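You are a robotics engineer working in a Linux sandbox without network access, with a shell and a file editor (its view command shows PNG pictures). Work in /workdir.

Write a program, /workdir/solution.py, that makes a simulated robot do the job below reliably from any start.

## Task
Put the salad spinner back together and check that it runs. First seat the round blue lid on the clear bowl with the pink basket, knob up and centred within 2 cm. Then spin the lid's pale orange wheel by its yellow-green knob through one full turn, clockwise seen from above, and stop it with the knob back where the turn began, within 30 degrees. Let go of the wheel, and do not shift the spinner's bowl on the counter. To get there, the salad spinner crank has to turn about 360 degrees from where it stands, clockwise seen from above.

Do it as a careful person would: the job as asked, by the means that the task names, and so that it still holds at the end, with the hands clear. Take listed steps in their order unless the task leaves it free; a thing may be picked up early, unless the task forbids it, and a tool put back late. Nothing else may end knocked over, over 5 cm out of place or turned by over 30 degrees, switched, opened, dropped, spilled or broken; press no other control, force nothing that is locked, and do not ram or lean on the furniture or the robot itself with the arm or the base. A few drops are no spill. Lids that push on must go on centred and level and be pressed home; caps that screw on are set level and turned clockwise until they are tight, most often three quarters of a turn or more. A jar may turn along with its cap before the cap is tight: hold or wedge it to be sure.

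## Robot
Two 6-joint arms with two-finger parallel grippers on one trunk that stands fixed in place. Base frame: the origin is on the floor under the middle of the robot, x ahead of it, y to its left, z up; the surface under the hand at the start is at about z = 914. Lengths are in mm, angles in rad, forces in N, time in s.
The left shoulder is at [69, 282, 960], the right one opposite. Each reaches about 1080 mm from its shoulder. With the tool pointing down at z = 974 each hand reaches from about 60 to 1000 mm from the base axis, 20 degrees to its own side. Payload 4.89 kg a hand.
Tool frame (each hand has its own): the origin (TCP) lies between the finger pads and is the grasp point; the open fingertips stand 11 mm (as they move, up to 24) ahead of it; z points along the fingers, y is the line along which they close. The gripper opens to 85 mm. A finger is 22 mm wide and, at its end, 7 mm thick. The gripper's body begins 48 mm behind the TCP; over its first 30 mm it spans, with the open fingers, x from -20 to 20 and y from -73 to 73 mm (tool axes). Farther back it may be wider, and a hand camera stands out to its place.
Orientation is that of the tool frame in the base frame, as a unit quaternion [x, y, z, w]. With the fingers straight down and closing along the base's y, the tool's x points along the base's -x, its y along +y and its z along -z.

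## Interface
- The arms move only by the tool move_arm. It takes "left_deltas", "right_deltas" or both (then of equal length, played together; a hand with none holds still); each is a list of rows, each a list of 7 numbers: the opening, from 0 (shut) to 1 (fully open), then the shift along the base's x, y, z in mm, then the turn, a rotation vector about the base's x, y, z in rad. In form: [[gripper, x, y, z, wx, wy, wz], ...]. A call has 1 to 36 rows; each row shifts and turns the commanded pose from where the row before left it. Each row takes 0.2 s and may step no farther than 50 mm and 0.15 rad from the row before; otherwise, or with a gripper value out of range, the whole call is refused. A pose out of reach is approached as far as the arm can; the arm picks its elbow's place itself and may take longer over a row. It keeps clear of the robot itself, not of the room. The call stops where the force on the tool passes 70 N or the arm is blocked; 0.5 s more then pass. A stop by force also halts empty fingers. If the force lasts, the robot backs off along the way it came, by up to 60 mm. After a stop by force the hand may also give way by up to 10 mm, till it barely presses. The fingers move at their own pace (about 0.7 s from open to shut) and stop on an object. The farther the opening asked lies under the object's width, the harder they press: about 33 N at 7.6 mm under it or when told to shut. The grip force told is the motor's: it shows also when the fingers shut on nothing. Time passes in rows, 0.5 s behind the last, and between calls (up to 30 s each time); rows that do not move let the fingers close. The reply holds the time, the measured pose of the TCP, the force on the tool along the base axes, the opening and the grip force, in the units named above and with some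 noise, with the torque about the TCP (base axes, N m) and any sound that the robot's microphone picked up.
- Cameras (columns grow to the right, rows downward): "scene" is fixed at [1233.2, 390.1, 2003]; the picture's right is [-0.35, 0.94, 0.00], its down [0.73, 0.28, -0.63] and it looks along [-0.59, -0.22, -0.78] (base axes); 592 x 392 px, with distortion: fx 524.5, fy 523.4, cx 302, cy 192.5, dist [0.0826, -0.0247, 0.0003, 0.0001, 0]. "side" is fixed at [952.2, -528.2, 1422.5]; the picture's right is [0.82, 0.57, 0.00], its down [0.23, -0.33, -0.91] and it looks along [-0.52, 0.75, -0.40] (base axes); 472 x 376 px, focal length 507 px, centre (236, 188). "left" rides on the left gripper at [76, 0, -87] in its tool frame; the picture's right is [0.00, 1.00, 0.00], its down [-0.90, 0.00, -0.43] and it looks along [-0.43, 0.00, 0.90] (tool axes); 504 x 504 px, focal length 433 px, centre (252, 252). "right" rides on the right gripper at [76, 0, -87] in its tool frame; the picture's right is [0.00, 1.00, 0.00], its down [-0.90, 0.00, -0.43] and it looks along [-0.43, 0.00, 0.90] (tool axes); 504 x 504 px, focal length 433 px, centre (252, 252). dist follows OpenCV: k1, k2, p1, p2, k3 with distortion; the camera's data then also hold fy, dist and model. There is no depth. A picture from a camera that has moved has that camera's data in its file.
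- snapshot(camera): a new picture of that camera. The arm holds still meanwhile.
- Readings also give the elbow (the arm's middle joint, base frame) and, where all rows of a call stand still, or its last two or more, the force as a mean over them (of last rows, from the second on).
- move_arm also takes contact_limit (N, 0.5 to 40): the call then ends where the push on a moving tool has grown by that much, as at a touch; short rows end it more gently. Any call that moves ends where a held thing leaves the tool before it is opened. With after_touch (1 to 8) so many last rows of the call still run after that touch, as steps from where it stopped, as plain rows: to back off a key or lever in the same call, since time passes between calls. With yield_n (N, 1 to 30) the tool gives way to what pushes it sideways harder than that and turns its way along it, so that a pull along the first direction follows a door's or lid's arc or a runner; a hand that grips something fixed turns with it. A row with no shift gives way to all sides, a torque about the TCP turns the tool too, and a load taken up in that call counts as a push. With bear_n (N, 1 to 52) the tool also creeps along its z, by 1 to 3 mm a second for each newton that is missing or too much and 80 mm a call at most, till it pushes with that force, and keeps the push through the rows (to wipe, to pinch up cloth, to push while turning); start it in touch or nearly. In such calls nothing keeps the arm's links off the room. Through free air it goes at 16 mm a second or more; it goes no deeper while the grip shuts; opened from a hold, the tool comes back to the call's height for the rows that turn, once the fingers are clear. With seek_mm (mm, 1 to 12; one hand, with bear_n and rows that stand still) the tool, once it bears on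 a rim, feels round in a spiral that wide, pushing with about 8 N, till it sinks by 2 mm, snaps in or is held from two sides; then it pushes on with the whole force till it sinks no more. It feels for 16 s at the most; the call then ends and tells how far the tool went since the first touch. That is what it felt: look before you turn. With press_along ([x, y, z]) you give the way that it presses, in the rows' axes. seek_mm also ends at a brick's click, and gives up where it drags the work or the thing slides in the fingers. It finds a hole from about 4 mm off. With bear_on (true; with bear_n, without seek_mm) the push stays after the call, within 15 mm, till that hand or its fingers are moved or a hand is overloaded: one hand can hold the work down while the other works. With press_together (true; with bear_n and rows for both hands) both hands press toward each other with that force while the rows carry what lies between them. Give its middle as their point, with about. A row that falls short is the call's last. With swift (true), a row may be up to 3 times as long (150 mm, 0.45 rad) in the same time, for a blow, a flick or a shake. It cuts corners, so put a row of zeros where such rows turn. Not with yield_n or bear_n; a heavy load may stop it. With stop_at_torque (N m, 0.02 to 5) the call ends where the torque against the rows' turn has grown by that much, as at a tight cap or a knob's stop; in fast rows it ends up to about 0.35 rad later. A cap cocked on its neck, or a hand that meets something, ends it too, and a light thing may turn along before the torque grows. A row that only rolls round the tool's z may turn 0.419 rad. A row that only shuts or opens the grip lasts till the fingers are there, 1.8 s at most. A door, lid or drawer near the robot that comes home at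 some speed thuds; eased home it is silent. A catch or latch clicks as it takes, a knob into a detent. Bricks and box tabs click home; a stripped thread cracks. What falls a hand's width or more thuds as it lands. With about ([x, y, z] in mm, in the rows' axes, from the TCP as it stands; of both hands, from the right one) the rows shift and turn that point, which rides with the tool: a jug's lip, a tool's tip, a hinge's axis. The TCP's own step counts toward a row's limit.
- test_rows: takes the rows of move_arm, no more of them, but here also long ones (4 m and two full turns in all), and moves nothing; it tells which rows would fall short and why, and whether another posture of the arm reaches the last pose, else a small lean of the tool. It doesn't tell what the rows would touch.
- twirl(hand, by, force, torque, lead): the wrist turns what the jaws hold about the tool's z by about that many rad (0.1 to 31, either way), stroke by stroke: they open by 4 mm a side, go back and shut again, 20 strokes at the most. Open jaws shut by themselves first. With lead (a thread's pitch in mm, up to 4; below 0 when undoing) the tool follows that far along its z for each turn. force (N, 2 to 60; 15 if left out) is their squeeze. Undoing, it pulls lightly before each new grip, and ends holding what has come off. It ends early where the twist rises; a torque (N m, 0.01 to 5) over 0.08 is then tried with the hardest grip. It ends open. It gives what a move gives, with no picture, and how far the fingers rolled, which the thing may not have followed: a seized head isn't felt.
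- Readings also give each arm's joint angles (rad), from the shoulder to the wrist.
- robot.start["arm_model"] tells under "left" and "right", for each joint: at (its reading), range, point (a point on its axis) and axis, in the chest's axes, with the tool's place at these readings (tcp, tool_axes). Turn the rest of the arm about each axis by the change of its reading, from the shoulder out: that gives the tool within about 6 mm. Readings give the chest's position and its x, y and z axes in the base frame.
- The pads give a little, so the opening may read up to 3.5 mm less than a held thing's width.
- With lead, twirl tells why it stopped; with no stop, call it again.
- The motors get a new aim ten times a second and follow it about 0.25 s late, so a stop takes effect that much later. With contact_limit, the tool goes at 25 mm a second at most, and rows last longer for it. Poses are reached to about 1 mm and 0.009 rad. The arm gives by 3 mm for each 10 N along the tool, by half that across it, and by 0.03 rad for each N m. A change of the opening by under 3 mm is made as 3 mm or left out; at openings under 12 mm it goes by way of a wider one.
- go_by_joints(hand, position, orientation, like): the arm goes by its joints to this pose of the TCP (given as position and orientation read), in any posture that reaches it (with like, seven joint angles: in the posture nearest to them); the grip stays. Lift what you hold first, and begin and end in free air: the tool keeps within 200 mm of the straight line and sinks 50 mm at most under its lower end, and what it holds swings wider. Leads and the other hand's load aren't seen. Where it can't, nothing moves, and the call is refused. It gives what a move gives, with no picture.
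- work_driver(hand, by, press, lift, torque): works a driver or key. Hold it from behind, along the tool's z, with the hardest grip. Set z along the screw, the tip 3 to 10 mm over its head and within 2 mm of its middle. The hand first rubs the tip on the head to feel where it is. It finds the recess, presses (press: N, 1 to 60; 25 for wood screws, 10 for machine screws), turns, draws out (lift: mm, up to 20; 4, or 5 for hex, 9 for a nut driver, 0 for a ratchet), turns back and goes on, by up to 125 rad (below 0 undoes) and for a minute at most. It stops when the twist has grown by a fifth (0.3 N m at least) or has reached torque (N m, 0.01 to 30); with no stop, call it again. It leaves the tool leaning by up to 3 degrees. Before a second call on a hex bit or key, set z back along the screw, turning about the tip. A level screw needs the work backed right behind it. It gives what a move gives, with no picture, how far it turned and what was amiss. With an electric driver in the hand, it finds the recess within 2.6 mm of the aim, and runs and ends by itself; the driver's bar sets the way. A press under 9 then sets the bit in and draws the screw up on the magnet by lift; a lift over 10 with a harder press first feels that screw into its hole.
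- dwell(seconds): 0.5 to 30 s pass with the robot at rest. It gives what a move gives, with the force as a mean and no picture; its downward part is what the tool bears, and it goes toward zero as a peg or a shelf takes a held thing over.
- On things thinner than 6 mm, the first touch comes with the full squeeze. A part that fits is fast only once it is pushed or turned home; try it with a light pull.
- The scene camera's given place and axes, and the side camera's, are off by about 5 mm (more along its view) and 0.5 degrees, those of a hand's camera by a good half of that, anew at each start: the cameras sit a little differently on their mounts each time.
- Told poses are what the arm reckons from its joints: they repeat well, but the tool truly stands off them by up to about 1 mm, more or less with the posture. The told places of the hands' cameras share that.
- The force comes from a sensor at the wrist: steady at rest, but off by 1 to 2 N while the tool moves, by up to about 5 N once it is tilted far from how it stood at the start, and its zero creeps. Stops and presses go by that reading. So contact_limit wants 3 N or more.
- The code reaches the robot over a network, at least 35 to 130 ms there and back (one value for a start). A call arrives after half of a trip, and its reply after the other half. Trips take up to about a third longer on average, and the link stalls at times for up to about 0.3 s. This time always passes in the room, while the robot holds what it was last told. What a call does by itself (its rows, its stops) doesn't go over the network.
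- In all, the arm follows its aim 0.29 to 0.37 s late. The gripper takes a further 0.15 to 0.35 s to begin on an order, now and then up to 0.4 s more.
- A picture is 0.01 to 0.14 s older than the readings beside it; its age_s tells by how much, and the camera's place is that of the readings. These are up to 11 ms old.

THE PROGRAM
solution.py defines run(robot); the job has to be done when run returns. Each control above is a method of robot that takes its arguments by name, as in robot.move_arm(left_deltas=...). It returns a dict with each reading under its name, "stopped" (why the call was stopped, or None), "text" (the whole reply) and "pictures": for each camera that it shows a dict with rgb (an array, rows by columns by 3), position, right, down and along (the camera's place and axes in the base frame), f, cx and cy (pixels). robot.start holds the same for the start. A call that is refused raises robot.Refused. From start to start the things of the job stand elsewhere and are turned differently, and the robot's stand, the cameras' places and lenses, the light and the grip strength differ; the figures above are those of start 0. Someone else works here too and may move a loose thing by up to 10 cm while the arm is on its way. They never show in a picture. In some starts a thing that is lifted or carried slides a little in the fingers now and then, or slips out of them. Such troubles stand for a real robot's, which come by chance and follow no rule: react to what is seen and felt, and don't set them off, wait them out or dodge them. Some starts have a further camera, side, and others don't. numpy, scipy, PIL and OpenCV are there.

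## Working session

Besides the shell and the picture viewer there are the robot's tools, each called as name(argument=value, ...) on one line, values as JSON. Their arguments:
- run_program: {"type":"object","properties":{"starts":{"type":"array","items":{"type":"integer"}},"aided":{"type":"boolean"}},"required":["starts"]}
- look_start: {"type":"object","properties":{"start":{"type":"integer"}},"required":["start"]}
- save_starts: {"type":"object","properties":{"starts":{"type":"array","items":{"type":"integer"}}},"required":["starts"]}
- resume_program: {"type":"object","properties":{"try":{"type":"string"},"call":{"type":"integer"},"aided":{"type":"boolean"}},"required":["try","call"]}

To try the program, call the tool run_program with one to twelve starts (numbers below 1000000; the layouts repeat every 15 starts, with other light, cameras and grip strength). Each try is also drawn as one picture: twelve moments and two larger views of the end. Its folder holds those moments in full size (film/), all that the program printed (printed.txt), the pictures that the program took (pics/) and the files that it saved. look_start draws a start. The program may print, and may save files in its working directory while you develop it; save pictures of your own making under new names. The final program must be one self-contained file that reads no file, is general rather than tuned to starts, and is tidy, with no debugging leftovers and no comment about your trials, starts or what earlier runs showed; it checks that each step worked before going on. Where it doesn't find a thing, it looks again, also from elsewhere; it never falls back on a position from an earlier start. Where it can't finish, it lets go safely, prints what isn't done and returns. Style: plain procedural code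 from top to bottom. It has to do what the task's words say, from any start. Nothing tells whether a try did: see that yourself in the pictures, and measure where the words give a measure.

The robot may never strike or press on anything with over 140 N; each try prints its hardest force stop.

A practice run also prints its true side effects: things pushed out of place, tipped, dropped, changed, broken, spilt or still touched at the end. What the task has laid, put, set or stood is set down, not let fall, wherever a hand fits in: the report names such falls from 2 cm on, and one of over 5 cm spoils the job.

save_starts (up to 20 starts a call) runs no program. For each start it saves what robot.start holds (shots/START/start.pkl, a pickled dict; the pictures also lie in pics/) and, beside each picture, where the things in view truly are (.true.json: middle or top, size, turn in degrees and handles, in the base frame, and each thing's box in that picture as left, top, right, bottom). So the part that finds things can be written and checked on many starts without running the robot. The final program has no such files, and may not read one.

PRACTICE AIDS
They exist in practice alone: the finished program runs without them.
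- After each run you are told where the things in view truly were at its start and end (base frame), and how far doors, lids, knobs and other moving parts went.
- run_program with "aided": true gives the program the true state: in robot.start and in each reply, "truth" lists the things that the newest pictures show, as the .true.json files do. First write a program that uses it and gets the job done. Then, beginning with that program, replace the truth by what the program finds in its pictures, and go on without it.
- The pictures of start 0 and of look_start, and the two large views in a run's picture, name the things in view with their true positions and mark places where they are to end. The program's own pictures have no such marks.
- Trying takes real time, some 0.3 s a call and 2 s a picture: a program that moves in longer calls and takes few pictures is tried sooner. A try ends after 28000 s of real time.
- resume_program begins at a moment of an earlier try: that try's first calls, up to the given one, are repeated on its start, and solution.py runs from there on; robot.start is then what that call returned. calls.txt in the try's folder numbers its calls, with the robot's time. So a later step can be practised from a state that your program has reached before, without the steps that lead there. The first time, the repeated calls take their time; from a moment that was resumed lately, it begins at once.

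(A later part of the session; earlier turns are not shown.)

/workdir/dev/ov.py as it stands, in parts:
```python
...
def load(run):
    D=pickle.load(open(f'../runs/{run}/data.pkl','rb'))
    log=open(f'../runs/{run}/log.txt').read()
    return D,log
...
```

run_program(starts=[100,101,102,103,104,105,106,107,108,109,110,111])

```text
start 100: the program ran to its end; ended at 258 s after 178 calls; force stops 0; side effects: none; picture: runs/020_start100/film.png
truly, at the start (base frame, mm): salad spinner lid middle [573.0, -269.0, 931.0], turned 165.0 degrees; salad spinner middle [655.0, 325.0, 978.0], turned -87.0 degrees; salad spinner crank middle [573.0, -277.0, 956.0], turned to 0.0 degrees (shut 0.0, open 360.0); gallon jar lid middle [722.0, -512.0, 1158.0], turned 0.0 degrees
truly, at the end (base frame, mm): salad spinner lid middle [655.0, 325.0, 1057.0], turned -147.0 degrees; salad spinner middle [655.0, 325.0, 978.0], turned -87.0 degrees; salad spinner crank middle [662.0, 320.0, 1082.0], turned to 358.6 degrees (shut 0.0, open 360.0); gallon jar lid middle [722.0, -512.0, 1158.0], turned 0.0 degrees; salad spinner basket middle [655.0, 325.0, 969.0], turned to 0.1 degrees (shut 0.0, open 360.0); gallon jar middle [722.0, -512.0, 1039.0], turned 0.0 degrees
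truly, parts that move: salad spinner crank turns from 0 (shut) to 360 (open) degrees: 0 at the start, -1.7 to 358.6 on the way, 358.6 at the end; salad spinner basket turns from 0 (shut) to 360 (open) degrees: -0 at the start, -0 to 0.1 on the way, 0.1 at the end; oil drawer slides from 0 (shut) to 292 (open) mm: 0 at the start, 0 to 0 on the way, 0 at the end
Done: the lid sits 0.7 mm off the bowl's middle, and the wheel has turned 360 degrees clockwise.

start 101: the program ran to its end; ended at 160 s after 113 calls; force stops 0; side effects: none; picture: runs/020_start101/film.png
truly, at the start (base frame, mm): salad spinner lid middle [708.0, -149.0, 931.0], turned -165.0 degrees; salad spinner middle [704.0, 173.0, 978.0], turned -5.0 degrees; salad spinner crank middle [713.0, -156.0, 956.0], turned to 0.0 degrees (shut 0.0, open 360.0)
truly, at the end (base frame, mm): salad spinner lid middle [704.0, 173.0, 1056.0], turned -145.0 degrees; salad spinner middle [704.0, 173.0, 978.0], turned -5.0 degrees; salad spinner crank middle [711.0, 168.0, 1082.0], turned to 357.6 degrees (shut 0.0, open 360.0); gallon jar middle [772.0, -512.0, 1039.0], turned 0.0 degrees
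truly, parts that move: salad spinner crank turns from 0 (shut) to 360 (open) degrees: 0 at the start, -1.4 to 357.6 on the way, 357.6 at the end; salad spinner basket turns from 0 (shut) to 360 (open) degrees: -0 at the start, -0 to 0.2 on the way, 0.2 at the end; oil drawer slides from 0 (shut) to 292 (open) mm: 0 at the start, 0 to 0 on the way, 0 at the end
Done: the lid sits 0.1 mm off the bowl's middle, and the wheel has turned 359 degrees clockwise.

start 102: the program ran to its end; ended at 203 s after 131 calls; force stops 0; side effects: none; picture: runs/020_start102/film.png
truly, at the start (base frame, mm): salad spinner lid middle [664.0, -276.0, 931.0], turned 122.0 degrees; salad spinner middle [717.0, 58.0, 978.0], turned -178.0 degrees; salad spinner crank middle [659.0, -282.0, 956.0], turned to 0.0 degrees (shut 0.0, open 360.0); salad spinner basket middle [717.0, 58.0, 969.0], turned to -0.0 degrees (shut 0.0, open 360.0)
truly, at the end (base frame, mm): salad spinner lid middle [717.0, 58.0, 1056.0], turned 147.0 degrees; salad spinner middle [717.0, 58.0, 978.0], turned -178.0 degrees; salad spinner crank middle [715.0, 50.0, 1082.0], turned to 357.6 degrees (shut 0.0, open 360.0); gallon jar lid middle [822.0, -562.0, 1158.0], turned 0.0 degrees
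truly, parts that move: salad spinner crank turns from 0 (shut) to 360 (open) degrees: 0 at the start, 0 to 357.6 on the way, 357.6 at the end; salad spinner basket turns from 0 (shut) to 360 (open) degrees: -0 at the start, -0 to 0.3 on the way, 0.3 at the end; oil drawer slides from 0 (shut) to 292 (open) mm: 0 at the start, 0 to 0 on the way, 0 at the end; utensil top drawer slides from 0 (shut) to 292 (open) mm: 0 at the start, 0 to 0 on the way, 0 at the end
Done: the lid sits 0.7 mm off the bowl's middle, and the wheel has turned 354 degrees clockwise.

start 103: the program ran to its end; ended at 162 s after 113 calls; force stops 0; side effects: none; picture: runs/020_start103/film.png
truly, at the start (base frame, mm): salad spinner lid middle [758.0, -154.0, 931.0], turned -112.0 degrees; salad spinner middle [737.0, 180.0, 978.0], turned -143.0 degrees; salad spinner crank middle [766.0, -155.0, 956.0], turned to 0.0 degrees (shut 0.0, open 360.0); salad spinner basket middle [737.0, 180.0, 969.0], turned to -0.0 degrees (shut 0.0, open 360.0)
truly, at the end (base frame, mm): salad spinner lid middle [738.0, 181.0, 1056.0], turned -93.0 degrees; salad spinner middle [738.0, 181.0, 978.0], turned -143.0 degrees; salad spinner crank middle [746.0, 183.0, 1081.0], turned to 361.2 degrees (shut 0.0, open 360.0); gallon jar lid middle [822.0, -512.0, 1158.0], turned 0.0 degrees
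truly, parts that move: salad spinner crank turns from 0 (shut) to 360 (open) degrees: 0 at the start, -0.1 to 361.2 on the way, 361.2 at the end; salad spinner basket turns from 0 (shut) to 360 (open) degrees: -0 at the start, -0 to 0.2 on the way, 0.2 at the end; oil drawer slides from 0 (shut) to 292 (open) mm: 0 at the start, 0 to 0 on the way, 0 at the end; utensil top drawer slides from 0 (shut) to 292 (open) mm: 0 at the start, 0 to 0 on the way, 0 at the end
Done: the lid sits 0.7 mm off the bowl's middle, and the wheel has turned 361 degrees clockwise.

start 104: the program ran to its end; ended at 168 s after 113 calls; force stops 0; side effects: none; picture: runs/020_start104/film.png
truly, at the start (base frame, mm): salad spinner lid middle [653.0, -121.0, 931.0], turned -53.0 degrees; salad spinner middle [613.0, 252.0, 978.0], turned 35.0 degrees; salad spinner crank middle [658.0, -114.0, 956.0], turned to 0.0 degrees (shut 0.0, open 360.0); gallon jar lid middle [772.0, -462.0, 1158.0], turned 0.0 degrees; salad spinner basket middle [613.0, 252.0, 969.0], turned to -0.0 degrees (shut 0.0, open 360.0); gallon jar middle [772.0, -462.0, 1039.0], turned 0.0 degrees
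truly, at the end (base frame, mm): salad spinner lid middle [613.0, 253.0, 1056.0], turned -28.0 degrees; salad spinner middle [613.0, 252.0, 978.0], turned 35.0 degrees; salad spinner crank middle [614.0, 261.0, 1081.0], turned to 359.9 degrees (shut 0.0, open 360.0); gallon jar lid middle [772.0, -462.0, 1158.0], turned 0.0 degrees; salad spinner basket middle [613.0, 252.0, 969.0], turned to 0.3 degrees (shut 0.0, open 360.0); gallon jar middle [772.0, -462.0, 1039.0], turned 0.0 degrees
truly, parts that move: salad spinner crank turns from 0 (shut) to 360 (open) degrees: 0 at the start, 0 to 359.9 on the way, 359.9 at the end; salad spinner basket turns from 0 (shut) to 360 (open) degrees: -0 at the start, -0 to 0.3 on the way, 0.3 at the end; oil drawer slides from 0 (shut) to 292 (open) mm: 0 at the start, 0 to 0 on the way, 0 at the end; utensil top drawer slides from 0 (shut) to 292 (open) mm: 0 at the start, 0 to 0 on the way, 0 at the end
Done: the lid sits 1.3 mm off the bowl's middle, and the wheel has turned 360 degrees clockwise.

start 105: the program ran to its end; ended at 170 s after 113 calls; force stops 0; side effects: none; picture: runs/020_start105/film.png
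truly, at the start (base frame, mm): salad spinner lid middle [596.0, -49.0, 931.0], turned 121.0 degrees; salad spinner middle [582.0, 284.0, 978.0], turned -81.0 degrees; salad spinner crank middle [590.0, -55.0, 956.0], turned to 0.0 degrees (shut 0.0, open 360.0); salad spinner basket middle [582.0, 284.0, 969.0], turned to -0.0 degrees (shut 0.0, open 360.0)
truly, at the end (base frame, mm): salad spinner lid middle [582.0, 284.0, 1056.0], turned 148.0 degrees; salad spinner middle [582.0, 284.0, 978.0], turned -81.0 degrees; salad spinner crank middle [580.0, 276.0, 1081.0], turned to 361.5 degrees (shut 0.0, open 360.0); salad spinner basket middle [582.0, 284.0, 969.0], turned to 0.3 degrees (shut 0.0, open 360.0); gallon jar middle [722.0, -462.0, 1039.0], turned 0.0 degrees
truly, parts that move: salad spinner crank turns from 0 (shut) to 360 (open) degrees: 0 at the start, 0 to 361.5 on the way, 361.5 at the end; salad spinner basket turns from 0 (shut) to 360 (open) degrees: -0 at the start, -0 to 0.3 on the way, 0.3 at the end; oil drawer slides from 0 (shut) to 292 (open) mm: 0 at the start, 0 to 0 on the way, 0 at the end; utensil top drawer slides from 0 (shut) to 292 (open) mm: 0 at the start, 0 to 0 on the way, 0 at the end
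Done: the lid sits 0.5 mm off the bowl's middle, and the wheel has turned 360 degrees clockwise.

start 106: the program ran to its end; ended at 167 s after 113 calls; force stops 0; side effects: none; picture: runs/020_start106/film.png
truly, at the start (base frame, mm): salad spinner lid middle [618.0, -191.0, 931.0], turned -97.0 degrees; salad spinner middle [577.0, 227.0, 978.0], turned 69.0 degrees; salad spinner crank middle [626.0, -189.0, 956.0], turned to 0.0 degrees (shut 0.0, open 360.0); gallon jar lid middle [722.0, -512.0, 1158.0], turned 0.0 degrees; salad spinner basket middle [577.0, 227.0, 969.0], turned to -0.0 degrees (shut 0.0, open 360.0); gallon jar middle [722.0, -512.0, 1039.0], turned 0.0 degrees
truly, at the end (base frame, mm): salad spinner lid middle [577.0, 227.0, 1056.0], turned -71.0 degrees; salad spinner middle [577.0, 227.0, 978.0], turned 69.0 degrees; salad spinner crank middle [584.0, 233.0, 1081.0], turned to 359.3 degrees (shut 0.0, open 360.0); gallon jar lid middle [722.0, -512.0, 1158.0], turned 0.0 degrees; salad spinner basket middle [577.0, 227.0, 969.0], turned to 0.1 degrees (shut 0.0, open 360.0); gallon jar middle [722.0, -512.0, 1039.0], turned 0.0 degrees
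truly, parts that move: salad spinner crank turns from 0 (shut) to 360 (open) degrees: 0 at the start, -1.3 to 359.3 on the way, 359.3 at the end; salad spinner basket turns from 0 (shut) to 360 (open) degrees: -0 at the start, -0 to 0.1 on the way, 0.1 at the end; oil drawer slides from 0 (shut) to 292 (open) mm: 0 at the start, 0 to 0 on the way, 0 at the end
Done: the lid sits 0.6 mm off the bowl's middle, and the wheel has turned 361 degrees clockwise.

start 107: the program ran to its end; ended at 177 s after 113 calls; force stops 0; side effects: none; picture: runs/020_start107/film.png
truly, at the start (base frame, mm): salad spinner lid middle [685.0, -149.0, 931.0], turned -7.0 degrees; salad spinner middle [721.0, 195.0, 978.0], turned 168.0 degrees; salad spinner crank middle [683.0, -141.0, 956.0], turned to 0.0 degrees (shut 0.0, open 360.0); salad spinner basket middle [721.0, 195.0, 969.0], turned to -0.0 degrees (shut 0.0, open 360.0)
truly, at the end (base frame, mm): salad spinner lid middle [721.0, 195.0, 1056.0], turned 15.0 degrees; salad spinner middle [721.0, 195.0, 978.0], turned 167.0 degrees; salad spinner crank middle [717.0, 202.0, 1082.0], turned to 358.9 degrees (shut 0.0, open 360.0); gallon jar lid middle [822.0, -512.0, 1158.0], turned 0.0 degrees
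truly, parts that move: salad spinner crank turns from 0 (shut) to 360 (open) degrees: 0 at the start, -0.3 to 358.9 on the way, 358.9 at the end; salad spinner basket turns from 0 (shut) to 360 (open) degrees: -0 at the start, -0 to 0.2 on the way, 0.2 at the end; oil drawer slides from 0 (shut) to 292 (open) mm: 0 at the start, 0 to 0 on the way, 0 at the end; utensil top drawer slides from 0 (shut) to 292 (open) mm: 0 at the start, 0 to 0 on the way, 0 at the end
Done: the lid sits 0.6 mm off the bowl's middle, and the wheel has turned 359 degrees clockwise.

start 108: the program ran to its end; ended at 171 s after 113 calls; force stops 0; side effects: none; picture: runs/020_start108/film.png
truly, at the start (base frame, mm): salad spinner lid middle [688.0, -137.0, 931.0], turned -167.0 degrees; salad spinner middle [777.0, 142.0, 978.0], turned 1.0 degrees; salad spinner crank middle [692.0, -144.0, 956.0], turned to 0.0 degrees (shut 0.0, open 360.0); salad spinner basket middle [777.0, 142.0, 969.0], turned to -0.0 degrees (shut 0.0, open 360.0)
truly, at the end (base frame, mm): salad spinner lid middle [777.0, 142.0, 1057.0], turned -148.0 degrees; salad spinner middle [777.0, 142.0, 978.0], turned 1.0 degrees; salad spinner crank middle [783.0, 137.0, 1082.0], turned to 358.1 degrees (shut 0.0, open 360.0); gallon jar lid middle [822.0, -562.0, 1158.0], turned 0.0 degrees
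truly, parts that move: salad spinner crank turns from 0 (shut) to 360 (open) degrees: 0 at the start, -0.8 to 358.1 on the way, 358.1 at the end; salad spinner basket turns from 0 (shut) to 360 (open) degrees: -0 at the start, -0 to 0.1 on the way, 0.1 at the end; oil drawer slides from 0 (shut) to 292 (open) mm: 0 at the start, 0 to 0 on the way, 0 at the end; utensil top drawer slides from 0 (shut) to 292 (open) mm: 0 at the start, 0 to 0 on the way, 0 at the end
Done: the lid sits 0.4 mm off the bowl's middle, and the wheel has turned 359 degrees clockwise.

start 109: the program ran to its end; ended at 169 s after 113 calls; force stops 0; side effects: none; picture: runs/020_start109/film.png
truly, at the start (base frame, mm): salad spinner lid middle [712.0, -158.0, 931.0], turned -116.0 degrees; salad spinner middle [786.0, 361.0, 978.0], turned -180.0 degrees; salad spinner crank middle [720.0, -159.0, 956.0], turned to 0.0 degrees (shut 0.0, open 360.0)
truly, at the end (base frame, mm): salad spinner lid middle [787.0, 362.0, 1056.0], turned -80.0 degrees; salad spinner middle [787.0, 362.0, 978.0], turned 180.0 degrees; salad spinner crank middle [794.0, 366.0, 1081.0], turned to 362.6 degrees (shut 0.0, open 360.0)
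truly, parts that move: salad spinner crank turns from 0 (shut) to 360 (open) degrees: 0 at the start, -0.6 to 362.6 on the way, 362.6 at the end; salad spinner basket turns from 0 (shut) to 360 (open) degrees: -0 at the start, -0 to 0.3 on the way, 0.3 at the end; oil drawer slides from 0 (shut) to 292 (open) mm: 0 at the start, 0 to 0 on the way, 0 at the end; utensil top drawer slides from 0 (shut) to 292 (open) mm: 0 at the start, 0 to 0 on the way, 0 at the end
Done: the lid sits 0.7 mm off the bowl's middle, and the wheel has turned 363 degrees clockwise.

start 110: the program ran to its end; ended at 180 s after 116 calls; force stops 0; side effects: none; picture: runs/020_start110/film.png
truly, at the start (base frame, mm): salad spinner lid middle [703.0, -112.0, 931.0], turned -17.0 degrees; salad spinner middle [730.0, 319.0, 978.0], turned -126.0 degrees; salad spinner crank middle [703.0, -104.0, 956.0], turned to 0.0 degrees (shut 0.0, open 360.0)
truly, at the end (base frame, mm): salad spinner lid middle [730.0, 319.0, 1056.0], turned 13.0 degrees; salad spinner middle [730.0, 319.0, 978.0], turned -126.0 degrees; salad spinner crank middle [726.0, 326.0, 1081.0], turned to 361.0 degrees (shut 0.0, open 360.0); gallon jar lid middle [822.0, -512.0, 1158.0], turned 0.0 degrees
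truly, parts that move: salad spinner crank turns from 0 (shut) to 360 (open) degrees: 0 at the start, -0.2 to 361 on the way, 361 at the end; salad spinner basket turns from 0 (shut) to 360 (open) degrees: -0 at the start, -0 to 0.2 on the way, 0.2 at the end; oil drawer slides from 0 (shut) to 292 (open) mm: 0 at the start, 0 to 0 on the way, 0 at the end; utensil top drawer slides from 0 (shut) to 292 (open) mm: 0 at the start, 0 to 0 on the way, 0 at the end
Done: the lid sits 0.2 mm off the bowl's middle, and the wheel has turned 362 degrees clockwise.

start 111: the program ran to its end; ended at 159 s after 113 calls; force stops 0; side effects: none; picture: runs/020_start111/film.png
truly, at the start (base frame, mm): salad spinner lid middle [660.0, -201.0, 931.0], turned 75.0 degrees; salad spinner middle [646.0, 121.0, 978.0], turned -120.0 degrees; salad spinner crank middle [652.0, -202.0, 956.0], turned to 0.0 degrees (shut 0.0, open 360.0); salad spinner basket middle [646.0, 121.0, 969.0], turned to -0.0 degrees (shut 0.0, open 360.0); gallon jar middle [772.0, -512.0, 1039.0], turned 0.0 degrees
truly, at the end (base frame, mm): salad spinner lid middle [646.0, 121.0, 1056.0], turned 92.0 degrees; salad spinner middle [646.0, 121.0, 978.0], turned -120.0 degrees; salad spinner crank middle [638.0, 118.0, 1082.0], turned to 360.7 degrees (shut 0.0, open 360.0); gallon jar middle [772.0, -512.0, 1039.0], turned 0.0 degrees
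truly, parts that move: salad spinner crank turns from 0 (shut) to 360 (open) degrees: 0 at the start, -2.4 to 360.7 on the way, 360.7 at the end; salad spinner basket turns from 0 (shut) to 360 (open) degrees: -0 at the start, -0 to 0.1 on the way, 0.1 at the end; oil drawer slides from 0 (shut) to 292 (open) mm: 0 at the start, 0 to 0 on the way, 0 at the end; utensil top drawer slides from 0 (shut) to 292 (open) mm: 0 at the start, 0 to 0 on the way, 0 at the end
Done: the lid sits 0.3 mm off the bowl's middle, and the wheel has turned 361 degrees clockwise.
```

View /workdir/runs/020_start100/film.png

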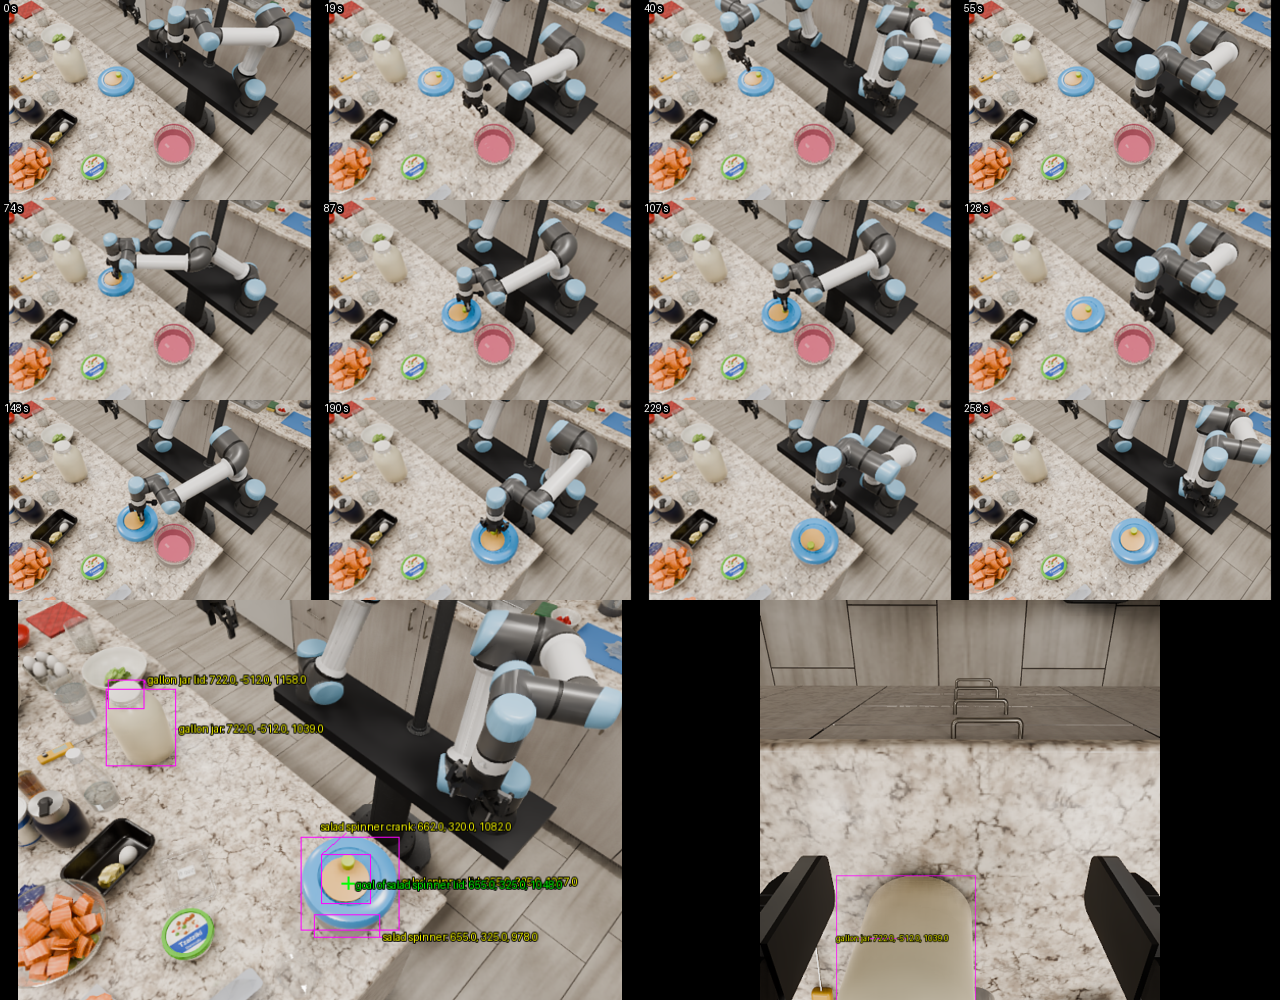

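```bash
cd /workdir/runs; ls 020_start100 020_start100/pics | tr '\n' ' '; echo; sed -n '44,125p' 020_start100/calls.txt | cut -c1-110 | grep -v dwell | head -70; cat 020_start100/pics/$(ls 020_start100/pics | grep json | sed -n 20p) | head -c 900
```

```text
020_start100: calls.txt film film.png pics printed.txt solution.py  020_start100/pics: 000_left.json 000_left.png 000_right.json 000_right.png 000_scene.json 000_scene.png 000_side.json 000_side.png 006_left.json 006_left.png 010_left.json 010_left.png 013_left.json 013_left.png 017_left.json 017_left.png 020_left.json 020_left.png 025_right.json 025_right.png 029_right.json 029_right.png 032_right.json 032_right.png 036_right.json 036_right.png 039_right.json 039_right.png 043_scene.json 043_scene.png 046_left.json 046_left.png 049_scene.json 049_scene.png 053_left.json 053_left.png 056_left.json 056_left.png 061_left.json 061_left.png 065_left.json 065_left.png 070_left.json 070_left.png 072_scene.json 072_scene.png 075_left.json 075_left.png 084_left.json 084_left.png 087_left.json 087_left.png 091_left.json 091_left.png 096_left.json 096_left.png 099_left.json 099_left.png 105_left.json 105_left.png 109_left.json 109_left.png 112_left.json 112_left.png 117_left.json 117_left.png 121_left.json 121_left.png 125_left.json 125_left.png 127_scene.json 127_scene.png 130_left.json 130_left.png 132_scene.json 132_scene.png 135_left.json 135_left.png 138_left.json 138_left.png 142_right.json 142_right.png 145_left.json 145_left.png 154_left.json 154_left.png 159_left.json 159_left.png 162_left.json 162_left.png 171_left.json 171_left.png 176_left.json 176_left.png 179_left.json 179_left.png 188_left.json 188_left.png 193_left.json 193_left.png 196_left.json 196_left.png 205_left.json 205_left.png 
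44 60.8 s snapshot
45 63.2 s move_arm
47 64.4 s snapshot
48 67.7 s move_arm
49 69.6 s move_arm
51 70.8 s snapshot
52 73.7 s move_arm
54 74.9 s snapshot
55 76.8 s move_arm
56 78.3 s move_arm
58 79.5 s snapshot
60 80.8 s snapshot
61 84.2 s move_arm
63 85.4 s snapshot
64 86.8 s move_arm
65 88.4 s move_arm
66 89.5 s move_arm
67 91.3 s move_arm
68 92.9 s move_arm
70 94.1 s snapshot
71 95.9 s move_arm
73 97.1 s snapshot
74 100.3 s move_arm
76 101.5 s snapshot
77 103.5 s move_arm
78 106.7 s move_arm
80 107.9 s snapshot
81 110.8 s move_arm
83 112.0 s snapshot
84 113.3 s move_arm
85 115.3 s move_arm
86 117.1 s move_arm
88 118.3 s snapshot
89 120.3 s move_arm
91 121.5 s snapshot
92 125.2 s move_arm
94 126.5 s snapshot
95 128.5 s move_arm
96 132.1 s move_arm
98 133.3 s snapshot
99 136.1 s move_arm
101 137.3 s snapshot
102 139.2 s move_arm
103 140.8 s move_arm
105 142.0 s snapshot
107 143.3 s snapshot
108 145.1 s move_arm
110 146.3 s snapshot
112 147.6 s snapshot
113 149.7 s move_arm
115 150.9 s snapshot
116 153.6 s move_arm
118 154.8 s snapshot
119 158.4 s move_arm
121 159.7 s snapshot
122 161.3 s move_arm
124 162.5 s snapshot
125 164.7 s move_arm
{"position": [500.3, -208.9, 1111.9], "right": [0.8012, 0.5983, -0.0015], "down": [0.5404, -0.7225, 0.4312], "along": [0.2569, -0.3463, -0.9023], "f": 433.3, "cx": 252.0, "cy": 252.0, "age_s": 0.094}
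```

```bash
cd /workdir/runs; cat > ../dev/strip.py <<'E'
import sys,glob,cv2,numpy as np,json,os
from PIL import Image
run=sys.argv[1]; lo,hi=int(sys.argv[2]),int(sys.argv[3]); ims=[]
for f in sorted(glob.glob(f'/workdir/runs/{run}/pics/*.png')):
    n=os.path.basename(f)[:-4]
    if lo<=int(n[:3])<=hi and 'scene' not in n and 'side' not in n:
        im=cv2.resize(np.array(Image.open(f).convert('RGB')),(280,280),interpolation=cv2.INTER_AREA)
        p=json.load(open(f[:-4]+'.json'))['position']
        cv2.putText(im,n+' %d %d %d'%tuple(p),(3,14),0,.45,(255,0,0),1); ims.append(im)
while len(ims)%6: ims.append(ims[0]*0)
Image.fromarray(np.concatenate([np.concatenate(ims[i:i+6],1) for i in range(0,len(ims),6)],0)).save('/workdir/dev/ov.png')
E
python3 ../dev/strip.py 020_start100 56 126; cp ../dev/ov.png ../dev/ov1.png;  python3 ../dev/strip.py 020_start102 50 100
```

```text
(no output)
```

View /workdir/dev/ov1.png

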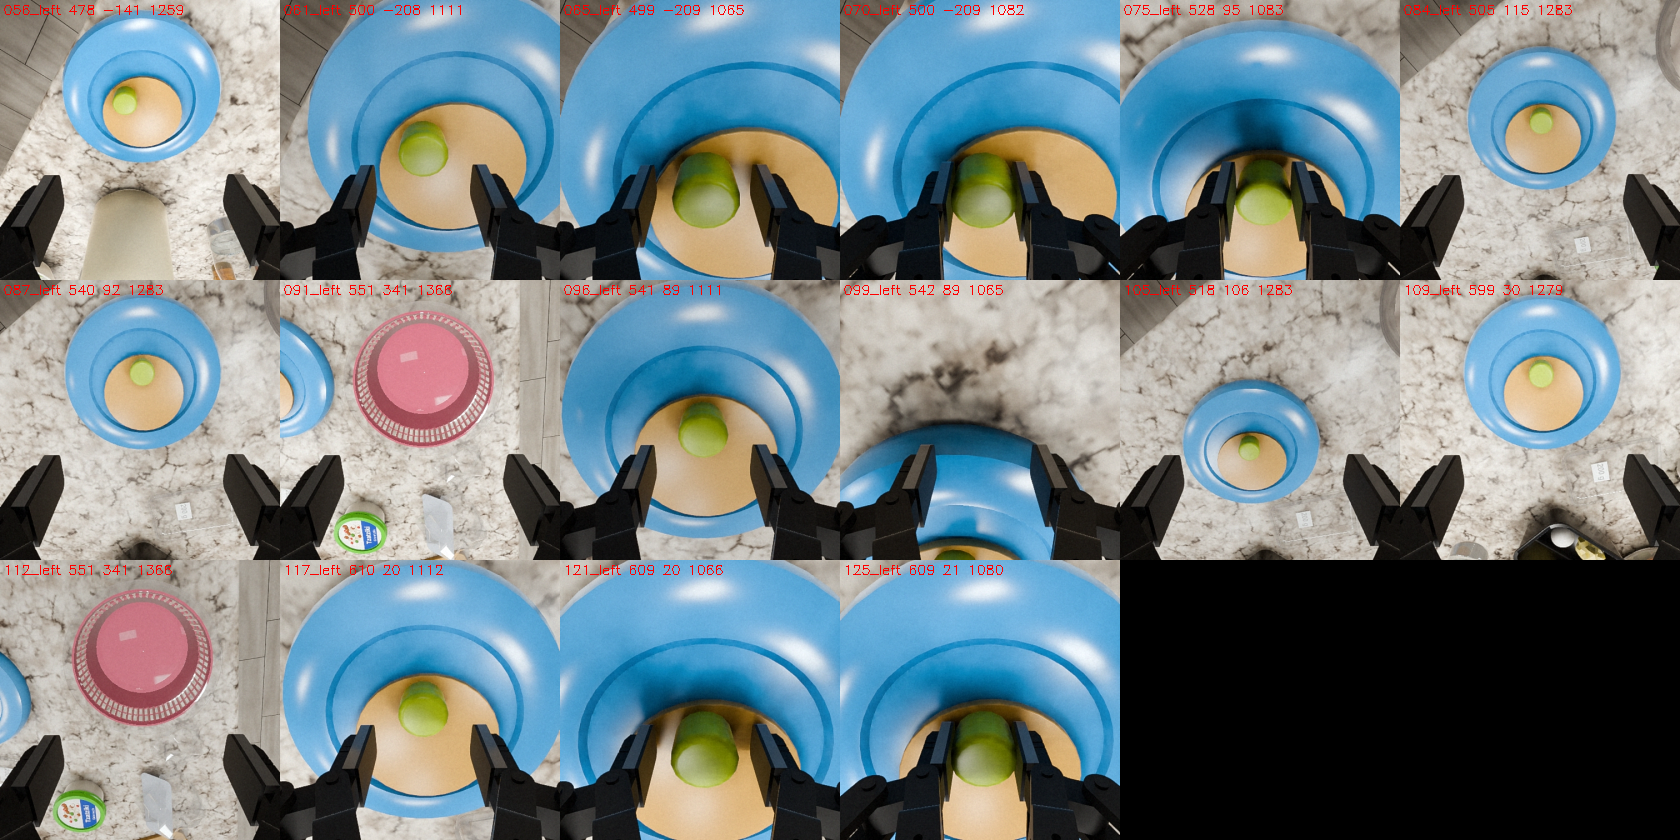

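View /workdir/dev/ov.png

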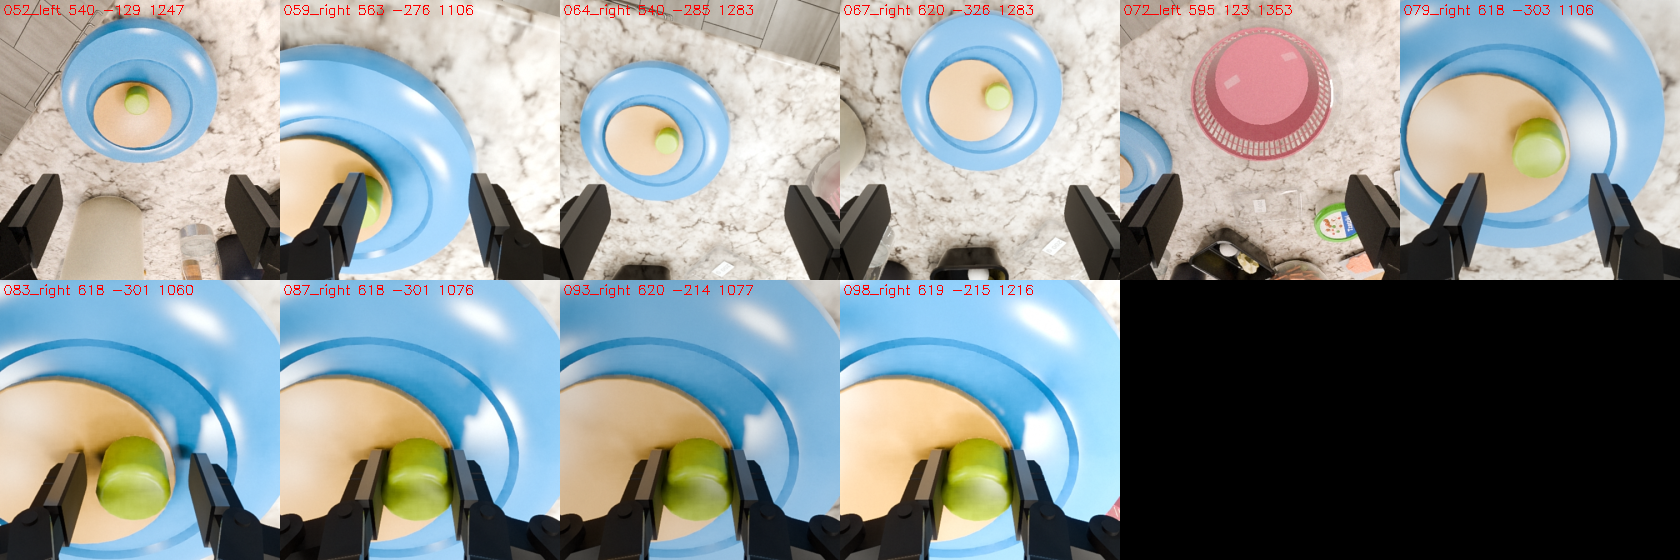

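run_program(starts=[112,113,114,2115,3316,4517,15718,26919,38120,149321,260522,371723])

```text
start 112: the program ran to its end; ended at 165 s after 113 calls; force stops 0; side effects: none; picture: runs/021_start112/film.png
truly, at the start (base frame, mm): salad spinner lid middle [622.0, -161.0, 931.0], turned -21.0 degrees; salad spinner middle [578.0, 193.0, 978.0], turned 54.0 degrees; salad spinner crank middle [622.0, -153.0, 956.0], turned to 0.0 degrees (shut 0.0, open 360.0); gallon jar lid middle [722.0, -512.0, 1158.0], turned 0.0 degrees; salad spinner basket middle [578.0, 193.0, 969.0], turned to -0.0 degrees (shut 0.0, open 360.0); gallon jar middle [722.0, -512.0, 1039.0], turned 0.0 degrees
truly, at the end (base frame, mm): salad spinner lid middle [579.0, 192.0, 1057.0], turned 1.0 degrees; salad spinner middle [579.0, 192.0, 978.0], turned 54.0 degrees; salad spinner crank middle [576.0, 200.0, 1082.0], turned to 360.8 degrees (shut 0.0, open 360.0); gallon jar lid middle [722.0, -512.0, 1158.0], turned 0.0 degrees; gallon jar middle [722.0, -512.0, 1039.0], turned 0.0 degrees; salad spinner basket middle [579.0, 192.0, 969.0], turned to 0.0 degrees (shut 0.0, open 360.0)
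truly, parts that move: salad spinner crank turns from 0 (shut) to 360 (open) degrees: 0 at the start, 0 to 360.8 on the way, 360.8 at the end; salad spinner basket turns from 0 (shut) to 360 (open) degrees: -0 at the start, -0.1 to -0 on the way, 0 at the end; oil drawer slides from 0 (shut) to 292 (open) mm: 0 at the start, 0 to 0 on the way, 0 at the end
Done: the lid sits 1.0 mm off the bowl's middle, and the wheel has turned 361 degrees clockwise.

start 113: the program ran to its end; ended at 168 s after 113 calls; force stops 0; side effects: none; picture: runs/021_start113/film.png
truly, at the start (base frame, mm): salad spinner lid middle [633.0, -172.0, 931.0], turned -22.0 degrees; salad spinner middle [663.0, 234.0, 978.0], turned -17.0 degrees; salad spinner crank middle [634.0, -164.0, 956.0], turned to 0.0 degrees (shut 0.0, open 360.0); salad spinner basket middle [663.0, 234.0, 969.0], turned to -0.0 degrees (shut 0.0, open 360.0)
truly, at the end (base frame, mm): salad spinner lid middle [662.0, 234.0, 1056.0], turned 9.0 degrees; salad spinner middle [662.0, 234.0, 978.0], turned -17.0 degrees; salad spinner crank middle [659.0, 241.0, 1081.0], turned to 360.1 degrees (shut 0.0, open 360.0); gallon jar lid middle [772.0, -462.0, 1158.0], turned 0.0 degrees; gallon jar middle [772.0, -462.0, 1039.0], turned 0.0 degrees; salad spinner basket middle [662.0, 234.0, 969.0], turned to 0.1 degrees (shut 0.0, open 360.0)
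truly, parts that move: salad spinner crank turns from 0 (shut) to 360 (open) degrees: 0 at the start, -0.3 to 360.1 on the way, 360.1 at the end; salad spinner basket turns from 0 (shut) to 360 (open) degrees: -0 at the start, -0 to 0.1 on the way, 0.1 at the end; oil drawer slides from 0 (shut) to 292 (open) mm: 0 at the start, 0 to 0 on the way, 0 at the end; utensil top drawer slides from 0 (shut) to 292 (open) mm: 0 at the start, 0 to 0 on the way, 0 at the end
Done: the lid sits 1.1 mm off the bowl's middle, and the wheel has turned 360 degrees clockwise.

start 114: the program ran to its end; ended at 204 s after 135 calls; force stops 0; side effects: none; picture: runs/021_start114/film.png
truly, at the start (base frame, mm): salad spinner lid middle [672.0, -273.0, 931.0], turned -86.0 degrees; salad spinner middle [673.0, 213.0, 978.0], turned 172.0 degrees; salad spinner crank middle [680.0, -270.0, 956.0], turned to 0.0 degrees (shut 0.0, open 360.0); gallon jar lid middle [822.0, -562.0, 1158.0], turned 0.0 degrees; salad spinner basket middle [673.0, 213.0, 969.0], turned to -0.0 degrees (shut 0.0, open 360.0)
truly, at the end (base frame, mm): salad spinner lid middle [673.0, 213.0, 1057.0], turned -46.0 degrees; salad spinner middle [673.0, 213.0, 978.0], turned 172.0 degrees; salad spinner crank middle [677.0, 221.0, 1082.0], turned to 359.9 degrees (shut 0.0, open 360.0); gallon jar lid middle [822.0, -562.0, 1158.0], turned 0.0 degrees
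truly, parts that move: salad spinner crank turns from 0 (shut) to 360 (open) degrees: 0 at the start, -0.3 to 359.9 on the way, 359.9 at the end; salad spinner basket turns from 0 (shut) to 360 (open) degrees: -0 at the start, -0 to 0.1 on the way, 0.1 at the end; oil drawer slides from 0 (shut) to 292 (open) mm: 0 at the start, 0 to 0 on the way, 0 at the end; utensil top drawer slides from 0 (shut) to 292 (open) mm: 0 at the start, 0 to 0 on the way, 0 at the end
Done: the lid sits 0.2 mm off the bowl's middle, and the wheel has turned 361 degrees clockwise.

start 2115: the program ran to its end; ended at 162 s after 113 calls; force stops 0; side effects: none; picture: runs/021_start2115/film.png
truly, at the start (base frame, mm): salad spinner lid middle [596.0, -49.0, 931.0], turned 121.0 degrees; salad spinner middle [582.0, 284.0, 978.0], turned -81.0 degrees; salad spinner crank middle [590.0, -55.0, 956.0], turned to 0.0 degrees (shut 0.0, open 360.0); salad spinner basket middle [582.0, 284.0, 969.0], turned to -0.0 degrees (shut 0.0, open 360.0)
truly, at the end (base frame, mm): salad spinner lid middle [582.0, 284.0, 1056.0], turned 147.0 degrees; salad spinner middle [582.0, 285.0, 978.0], turned -81.0 degrees; salad spinner crank middle [581.0, 277.0, 1082.0], turned to 363.4 degrees (shut 0.0, open 360.0); gallon jar lid middle [722.0, -462.0, 1158.0], turned 0.0 degrees; salad spinner basket middle [582.0, 285.0, 969.0], turned to 0.1 degrees (shut 0.0, open 360.0); gallon jar middle [722.0, -462.0, 1039.0], turned 0.0 degrees
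truly, parts that move: salad spinner crank turns from 0 (shut) to 360 (open) degrees: 0 at the start, -0.8 to 363.4 on the way, 363.4 at the end; salad spinner basket turns from 0 (shut) to 360 (open) degrees: -0 at the start, -0.1 to 0.1 on the way, 0.1 at the end; oil drawer slides from 0 (shut) to 292 (open) mm: 0 at the start, 0 to 0 on the way, 0 at the end
Done: the lid sits 1.1 mm off the bowl's middle, and the wheel has turned 364 degrees clockwise.

start 3316: the program ran to its end; ended at 171 s after 113 calls; force stops 0; side effects: none; picture: runs/021_start3316/film.png
truly, at the start (base frame, mm): salad spinner lid middle [618.0, -191.0, 931.0], turned -97.0 degrees; salad spinner middle [577.0, 227.0, 978.0], turned 69.0 degrees; salad spinner crank middle [626.0, -189.0, 956.0], turned to 0.0 degrees (shut 0.0, open 360.0); gallon jar lid middle [722.0, -512.0, 1158.0], turned 0.0 degrees; gallon jar middle [722.0, -512.0, 1039.0], turned 0.0 degrees; salad spinner basket middle [577.0, 227.0, 969.0], turned to -0.0 degrees (shut 0.0, open 360.0)
truly, at the end (base frame, mm): salad spinner lid middle [577.0, 227.0, 1056.0], turned -71.0 degrees; salad spinner middle [577.0, 227.0, 978.0], turned 69.0 degrees; salad spinner crank middle [584.0, 232.0, 1081.0], turned to 360.0 degrees (shut 0.0, open 360.0); gallon jar lid middle [722.0, -512.0, 1158.0], turned 0.0 degrees; salad spinner basket middle [577.0, 227.0, 969.0], turned to 0.1 degrees (shut 0.0, open 360.0); gallon jar middle [722.0, -512.0, 1039.0], turned 0.0 degrees
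truly, parts that move: salad spinner crank turns from 0 (shut) to 360 (open) degrees: 0 at the start, -0.4 to 360 on the way, 360 at the end; salad spinner basket turns from 0 (shut) to 360 (open) degrees: -0 at the start, -0 to 0.1 on the way, 0.1 at the end; oil drawer slides from 0 (shut) to 292 (open) mm: 0 at the start, 0 to 0 on the way, 0 at the end
Done: the lid sits 0.1 mm off the bowl's middle, and the wheel has turned 360 degrees clockwise.

start 4517: the program ran to its end; ended at 165 s after 113 calls; force stops 0; side effects: none; picture: runs/021_start4517/film.png
truly, at the start (base frame, mm): salad spinner lid middle [685.0, -149.0, 931.0], turned -7.0 degrees; salad spinner middle [721.0, 195.0, 978.0], turned 168.0 degrees; salad spinner crank middle [683.0, -141.0, 956.0], turned to 0.0 degrees (shut 0.0, open 360.0); gallon jar lid middle [822.0, -512.0, 1158.0], turned 0.0 degrees
truly, at the end (base frame, mm): salad spinner lid middle [721.0, 195.0, 1057.0], turned 17.0 degrees; salad spinner middle [721.0, 195.0, 978.0], turned 167.0 degrees; salad spinner crank middle [716.0, 202.0, 1082.0], turned to 361.5 degrees (shut 0.0, open 360.0); gallon jar lid middle [822.0, -512.0, 1158.0], turned 0.0 degrees
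truly, parts that move: salad spinner crank turns from 0 (shut) to 360 (open) degrees: 0 at the start, -1.3 to 361.5 on the way, 361.5 at the end; salad spinner basket turns from 0 (shut) to 360 (open) degrees: -0 at the start, -0 to 0.1 on the way, 0.1 at the end; oil drawer slides from 0 (shut) to 292 (open) mm: 0 at the start, 0 to 0 on the way, 0 at the end; utensil top drawer slides from 0 (shut) to 292 (open) mm: 0 at the start, 0 to 0 on the way, 0 at the end
Done: the lid sits 0.4 mm off the bowl's middle, and the wheel has turned 363 degrees clockwise.

start 15718: the program ran to its end; ended at 163 s after 113 calls; force stops 0; side effects: none; picture: runs/021_start15718/film.png
truly, at the start (base frame, mm): salad spinner lid middle [758.0, -154.0, 931.0], turned -112.0 degrees; salad spinner middle [737.0, 180.0, 978.0], turned -143.0 degrees; salad spinner crank middle [766.0, -155.0, 956.0], turned to 0.0 degrees (shut 0.0, open 360.0); salad spinner basket middle [737.0, 180.0, 969.0], turned to -0.0 degrees (shut 0.0, open 360.0); gallon jar lid middle [822.0, -512.0, 1158.0], turned 0.0 degrees
truly, at the end (base frame, mm): salad spinner lid middle [737.0, 180.0, 1056.0], turned -93.0 degrees; salad spinner middle [737.0, 180.0, 978.0], turned -143.0 degrees; salad spinner crank middle [745.0, 182.0, 1081.0], turned to 362.8 degrees (shut 0.0, open 360.0); gallon jar lid middle [822.0, -512.0, 1158.0], turned 0.0 degrees
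truly, parts that move: salad spinner crank turns from 0 (shut) to 360 (open) degrees: 0 at the start, 0 to 362.8 on the way, 362.8 at the end; salad spinner basket turns from 0 (shut) to 360 (open) degrees: -0 at the start, -0 to 0.2 on the way, 0.2 at the end; oil drawer slides from 0 (shut) to 292 (open) mm: 0 at the start, 0 to 0 on the way, 0 at the end; utensil top drawer slides from 0 (shut) to 292 (open) mm: 0 at the start, 0 to 0 on the way, 0 at the end
Done: the lid sits 0.7 mm off the bowl's middle, and the wheel has turned 363 degrees clockwise.

start 26919: the program ran to its end; ended at 173 s after 115 calls; force stops 0; side effects: none; picture: runs/021_start26919/film.png
truly, at the start (base frame, mm): salad spinner lid middle [672.0, -273.0, 931.0], turned -86.0 degrees; salad spinner middle [673.0, 213.0, 978.0], turned 172.0 degrees; salad spinner crank middle [680.0, -270.0, 956.0], turned to 0.0 degrees (shut 0.0, open 360.0); salad spinner basket middle [673.0, 213.0, 969.0], turned to -0.0 degrees (shut 0.0, open 360.0); gallon jar lid middle [822.0, -562.0, 1158.0], turned 0.0 degrees; gallon jar middle [822.0, -562.0, 1039.0], turned 0.0 degrees
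truly, at the end (base frame, mm): salad spinner lid middle [673.0, 213.0, 1057.0], turned -54.0 degrees; salad spinner middle [673.0, 213.0, 978.0], turned 172.0 degrees; salad spinner crank middle [678.0, 220.0, 1083.0], turned to 359.8 degrees (shut 0.0, open 360.0); gallon jar lid middle [822.0, -562.0, 1158.0], turned 0.0 degrees
truly, parts that move: salad spinner crank turns from 0 (shut) to 360 (open) degrees: 0 at the start, -0.4 to 359.8 on the way, 359.8 at the end; salad spinner basket turns from 0 (shut) to 360 (open) degrees: -0 at the start, -0 to 0.2 on the way, 0.2 at the end; oil drawer slides from 0 (shut) to 292 (open) mm: 0 at the start, 0 to 0 on the way, 0 at the end; utensil top drawer slides from 0 (shut) to 292 (open) mm: 0 at the start, 0 to 0 on the way, 0 at the end
Done: the lid sits 0.6 mm off the bowl's middle, and the wheel has turned 361 degrees clockwise.

start 38120: the program ran to its end; ended at 168 s after 113 calls; force stops 0; side effects: none; picture: runs/021_start38120/film.png
truly, at the start (base frame, mm): salad spinner lid middle [703.0, -112.0, 931.0], turned -17.0 degrees; salad spinner middle [730.0, 319.0, 978.0], turned -126.0 degrees; salad spinner crank middle [703.0, -104.0, 956.0], turned to 0.0 degrees (shut 0.0, open 360.0); salad spinner basket middle [730.0, 319.0, 969.0], turned to -0.0 degrees (shut 0.0, open 360.0)
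truly, at the end (base frame, mm): salad spinner lid middle [730.0, 319.0, 1056.0], turned 14.0 degrees; salad spinner middle [730.0, 319.0, 978.0], turned -126.0 degrees; salad spinner crank middle [726.0, 326.0, 1081.0], turned to 359.7 degrees (shut 0.0, open 360.0)
truly, parts that move: salad spinner crank turns from 0 (shut) to 360 (open) degrees: 0 at the start, 0 to 359.7 on the way, 359.7 at the end; salad spinner basket turns from 0 (shut) to 360 (open) degrees: -0 at the start, -0 to 0.1 on the way, 0.1 at the end; oil drawer slides from 0 (shut) to 292 (open) mm: 0 at the start, 0 to 0 on the way, 0 at the end; utensil top drawer slides from 0 (shut) to 292 (open) mm: 0 at the start, 0 to 0 on the way, 0 at the end
Done: the lid sits 0.3 mm off the bowl's middle, and the wheel has turned 360 degrees clockwise.

start 149321: the program ran to its end; ended at 166 s after 113 calls; force stops 0; side effects: none; picture: runs/021_start149321/film.png
truly, at the start (base frame, mm): salad spinner lid middle [708.0, -149.0, 931.0], turned -165.0 degrees; salad spinner middle [704.0, 173.0, 978.0], turned -5.0 degrees; salad spinner crank middle [713.0, -156.0, 956.0], turned to 0.0 degrees (shut 0.0, open 360.0); salad spinner basket middle [704.0, 173.0, 969.0], turned to -0.0 degrees (shut 0.0, open 360.0)
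truly, at the end (base frame, mm): salad spinner lid middle [705.0, 173.0, 1057.0], turned -142.0 degrees; salad spinner middle [705.0, 173.0, 978.0], turned -5.0 degrees; salad spinner crank middle [712.0, 168.0, 1082.0], turned to 359.5 degrees (shut 0.0, open 360.0); gallon jar lid middle [772.0, -512.0, 1158.0], turned 0.0 degrees; gallon jar middle [772.0, -512.0, 1039.0], turned 0.0 degrees
truly, parts that move: salad spinner crank turns from 0 (shut) to 360 (open) degrees: 0 at the start, -2.1 to 359.5 on the way, 359.5 at the end; salad spinner basket turns from 0 (shut) to 360 (open) degrees: -0 at the start, -0 to 0.2 on the way, 0.2 at the end; oil drawer slides from 0 (shut) to 292 (open) mm: 0 at the start, 0 to 0 on the way, 0 at the end
Done: the lid sits 1.5 mm off the bowl's middle, and the wheel has turned 361 degrees clockwise.

start 260522: the program ran to its end; ended at 162 s after 113 calls; force stops 0; side effects: none; picture: runs/021_start260522/film.png
truly, at the start (base frame, mm): salad spinner lid middle [685.0, -149.0, 931.0], turned -7.0 degrees; salad spinner middle [721.0, 195.0, 978.0], turned 168.0 degrees; salad spinner crank middle [683.0, -141.0, 956.0], turned to 0.0 degrees (shut 0.0, open 360.0); salad spinner basket middle [721.0, 195.0, 969.0], turned to -0.0 degrees (shut 0.0, open 360.0)
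truly, at the end (base frame, mm): salad spinner lid middle [720.0, 195.0, 1057.0], turned 17.0 degrees; salad spinner middle [720.0, 195.0, 978.0], turned 167.0 degrees; salad spinner crank middle [715.0, 202.0, 1082.0], turned to 362.6 degrees (shut 0.0, open 360.0); gallon jar lid middle [822.0, -512.0, 1158.0], turned 0.0 degrees
truly, parts that move: salad spinner crank turns from 0 (shut) to 360 (open) degrees: 0 at the start, 0 to 362.6 on the way, 362.6 at the end; salad spinner basket turns from 0 (shut) to 360 (open) degrees: -0 at the start, -0 to 0.3 on the way, 0.3 at the end; oil drawer slides from 0 (shut) to 292 (open) mm: 0 at the start, 0 to 0 on the way, 0 at the end; utensil top drawer slides from 0 (shut) to 292 (open) mm: 0 at the start, 0 to 0 on the way, 0 at the end
Done: the lid sits 0.6 mm off the bowl's middle, and the wheel has turned 362 degrees clockwise.

start 371723: the program ran to its end; ended at 163 s after 113 calls; force stops 0; side effects: none; picture: runs/021_start371723/film.png
truly, at the start (base frame, mm): salad spinner lid middle [633.0, -172.0, 931.0], turned -22.0 degrees; salad spinner middle [663.0, 234.0, 978.0], turned -17.0 degrees; salad spinner crank middle [634.0, -164.0, 956.0], turned to 0.0 degrees (shut 0.0, open 360.0); gallon jar lid middle [772.0, -462.0, 1158.0], turned 0.0 degrees; gallon jar middle [772.0, -462.0, 1039.0], turned 0.0 degrees; salad spinner basket middle [663.0, 234.0, 969.0], turned to -0.0 degrees (shut 0.0, open 360.0)
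truly, at the end (base frame, mm): salad spinner lid middle [663.0, 234.0, 1056.0], turned 9.0 degrees; salad spinner middle [663.0, 234.0, 978.0], turned -17.0 degrees; salad spinner crank middle [660.0, 241.0, 1081.0], turned to 360.9 degrees (shut 0.0, open 360.0); gallon jar lid middle [772.0, -462.0, 1158.0], turned 0.0 degrees; gallon jar middle [772.0, -462.0, 1039.0], turned 0.0 degrees; salad spinner basket middle [663.0, 234.0, 969.0], turned to 0.0 degrees (shut 0.0, open 360.0)
truly, parts that move: salad spinner crank turns from 0 (shut) to 360 (open) degrees: 0 at the start, -0.2 to 360.9 on the way, 360.9 at the end; salad spinner basket turns from 0 (shut) to 360 (open) degrees: -0 at the start, -0 to -0 on the way, 0 at the end; oil drawer slides from 0 (shut) to 292 (open) mm: 0 at the start, 0 to 0 on the way, 0 at the end
Done: the lid sits 0.1 mm off the bowl's middle, and the wheel has turned 361 degrees clockwise.
```

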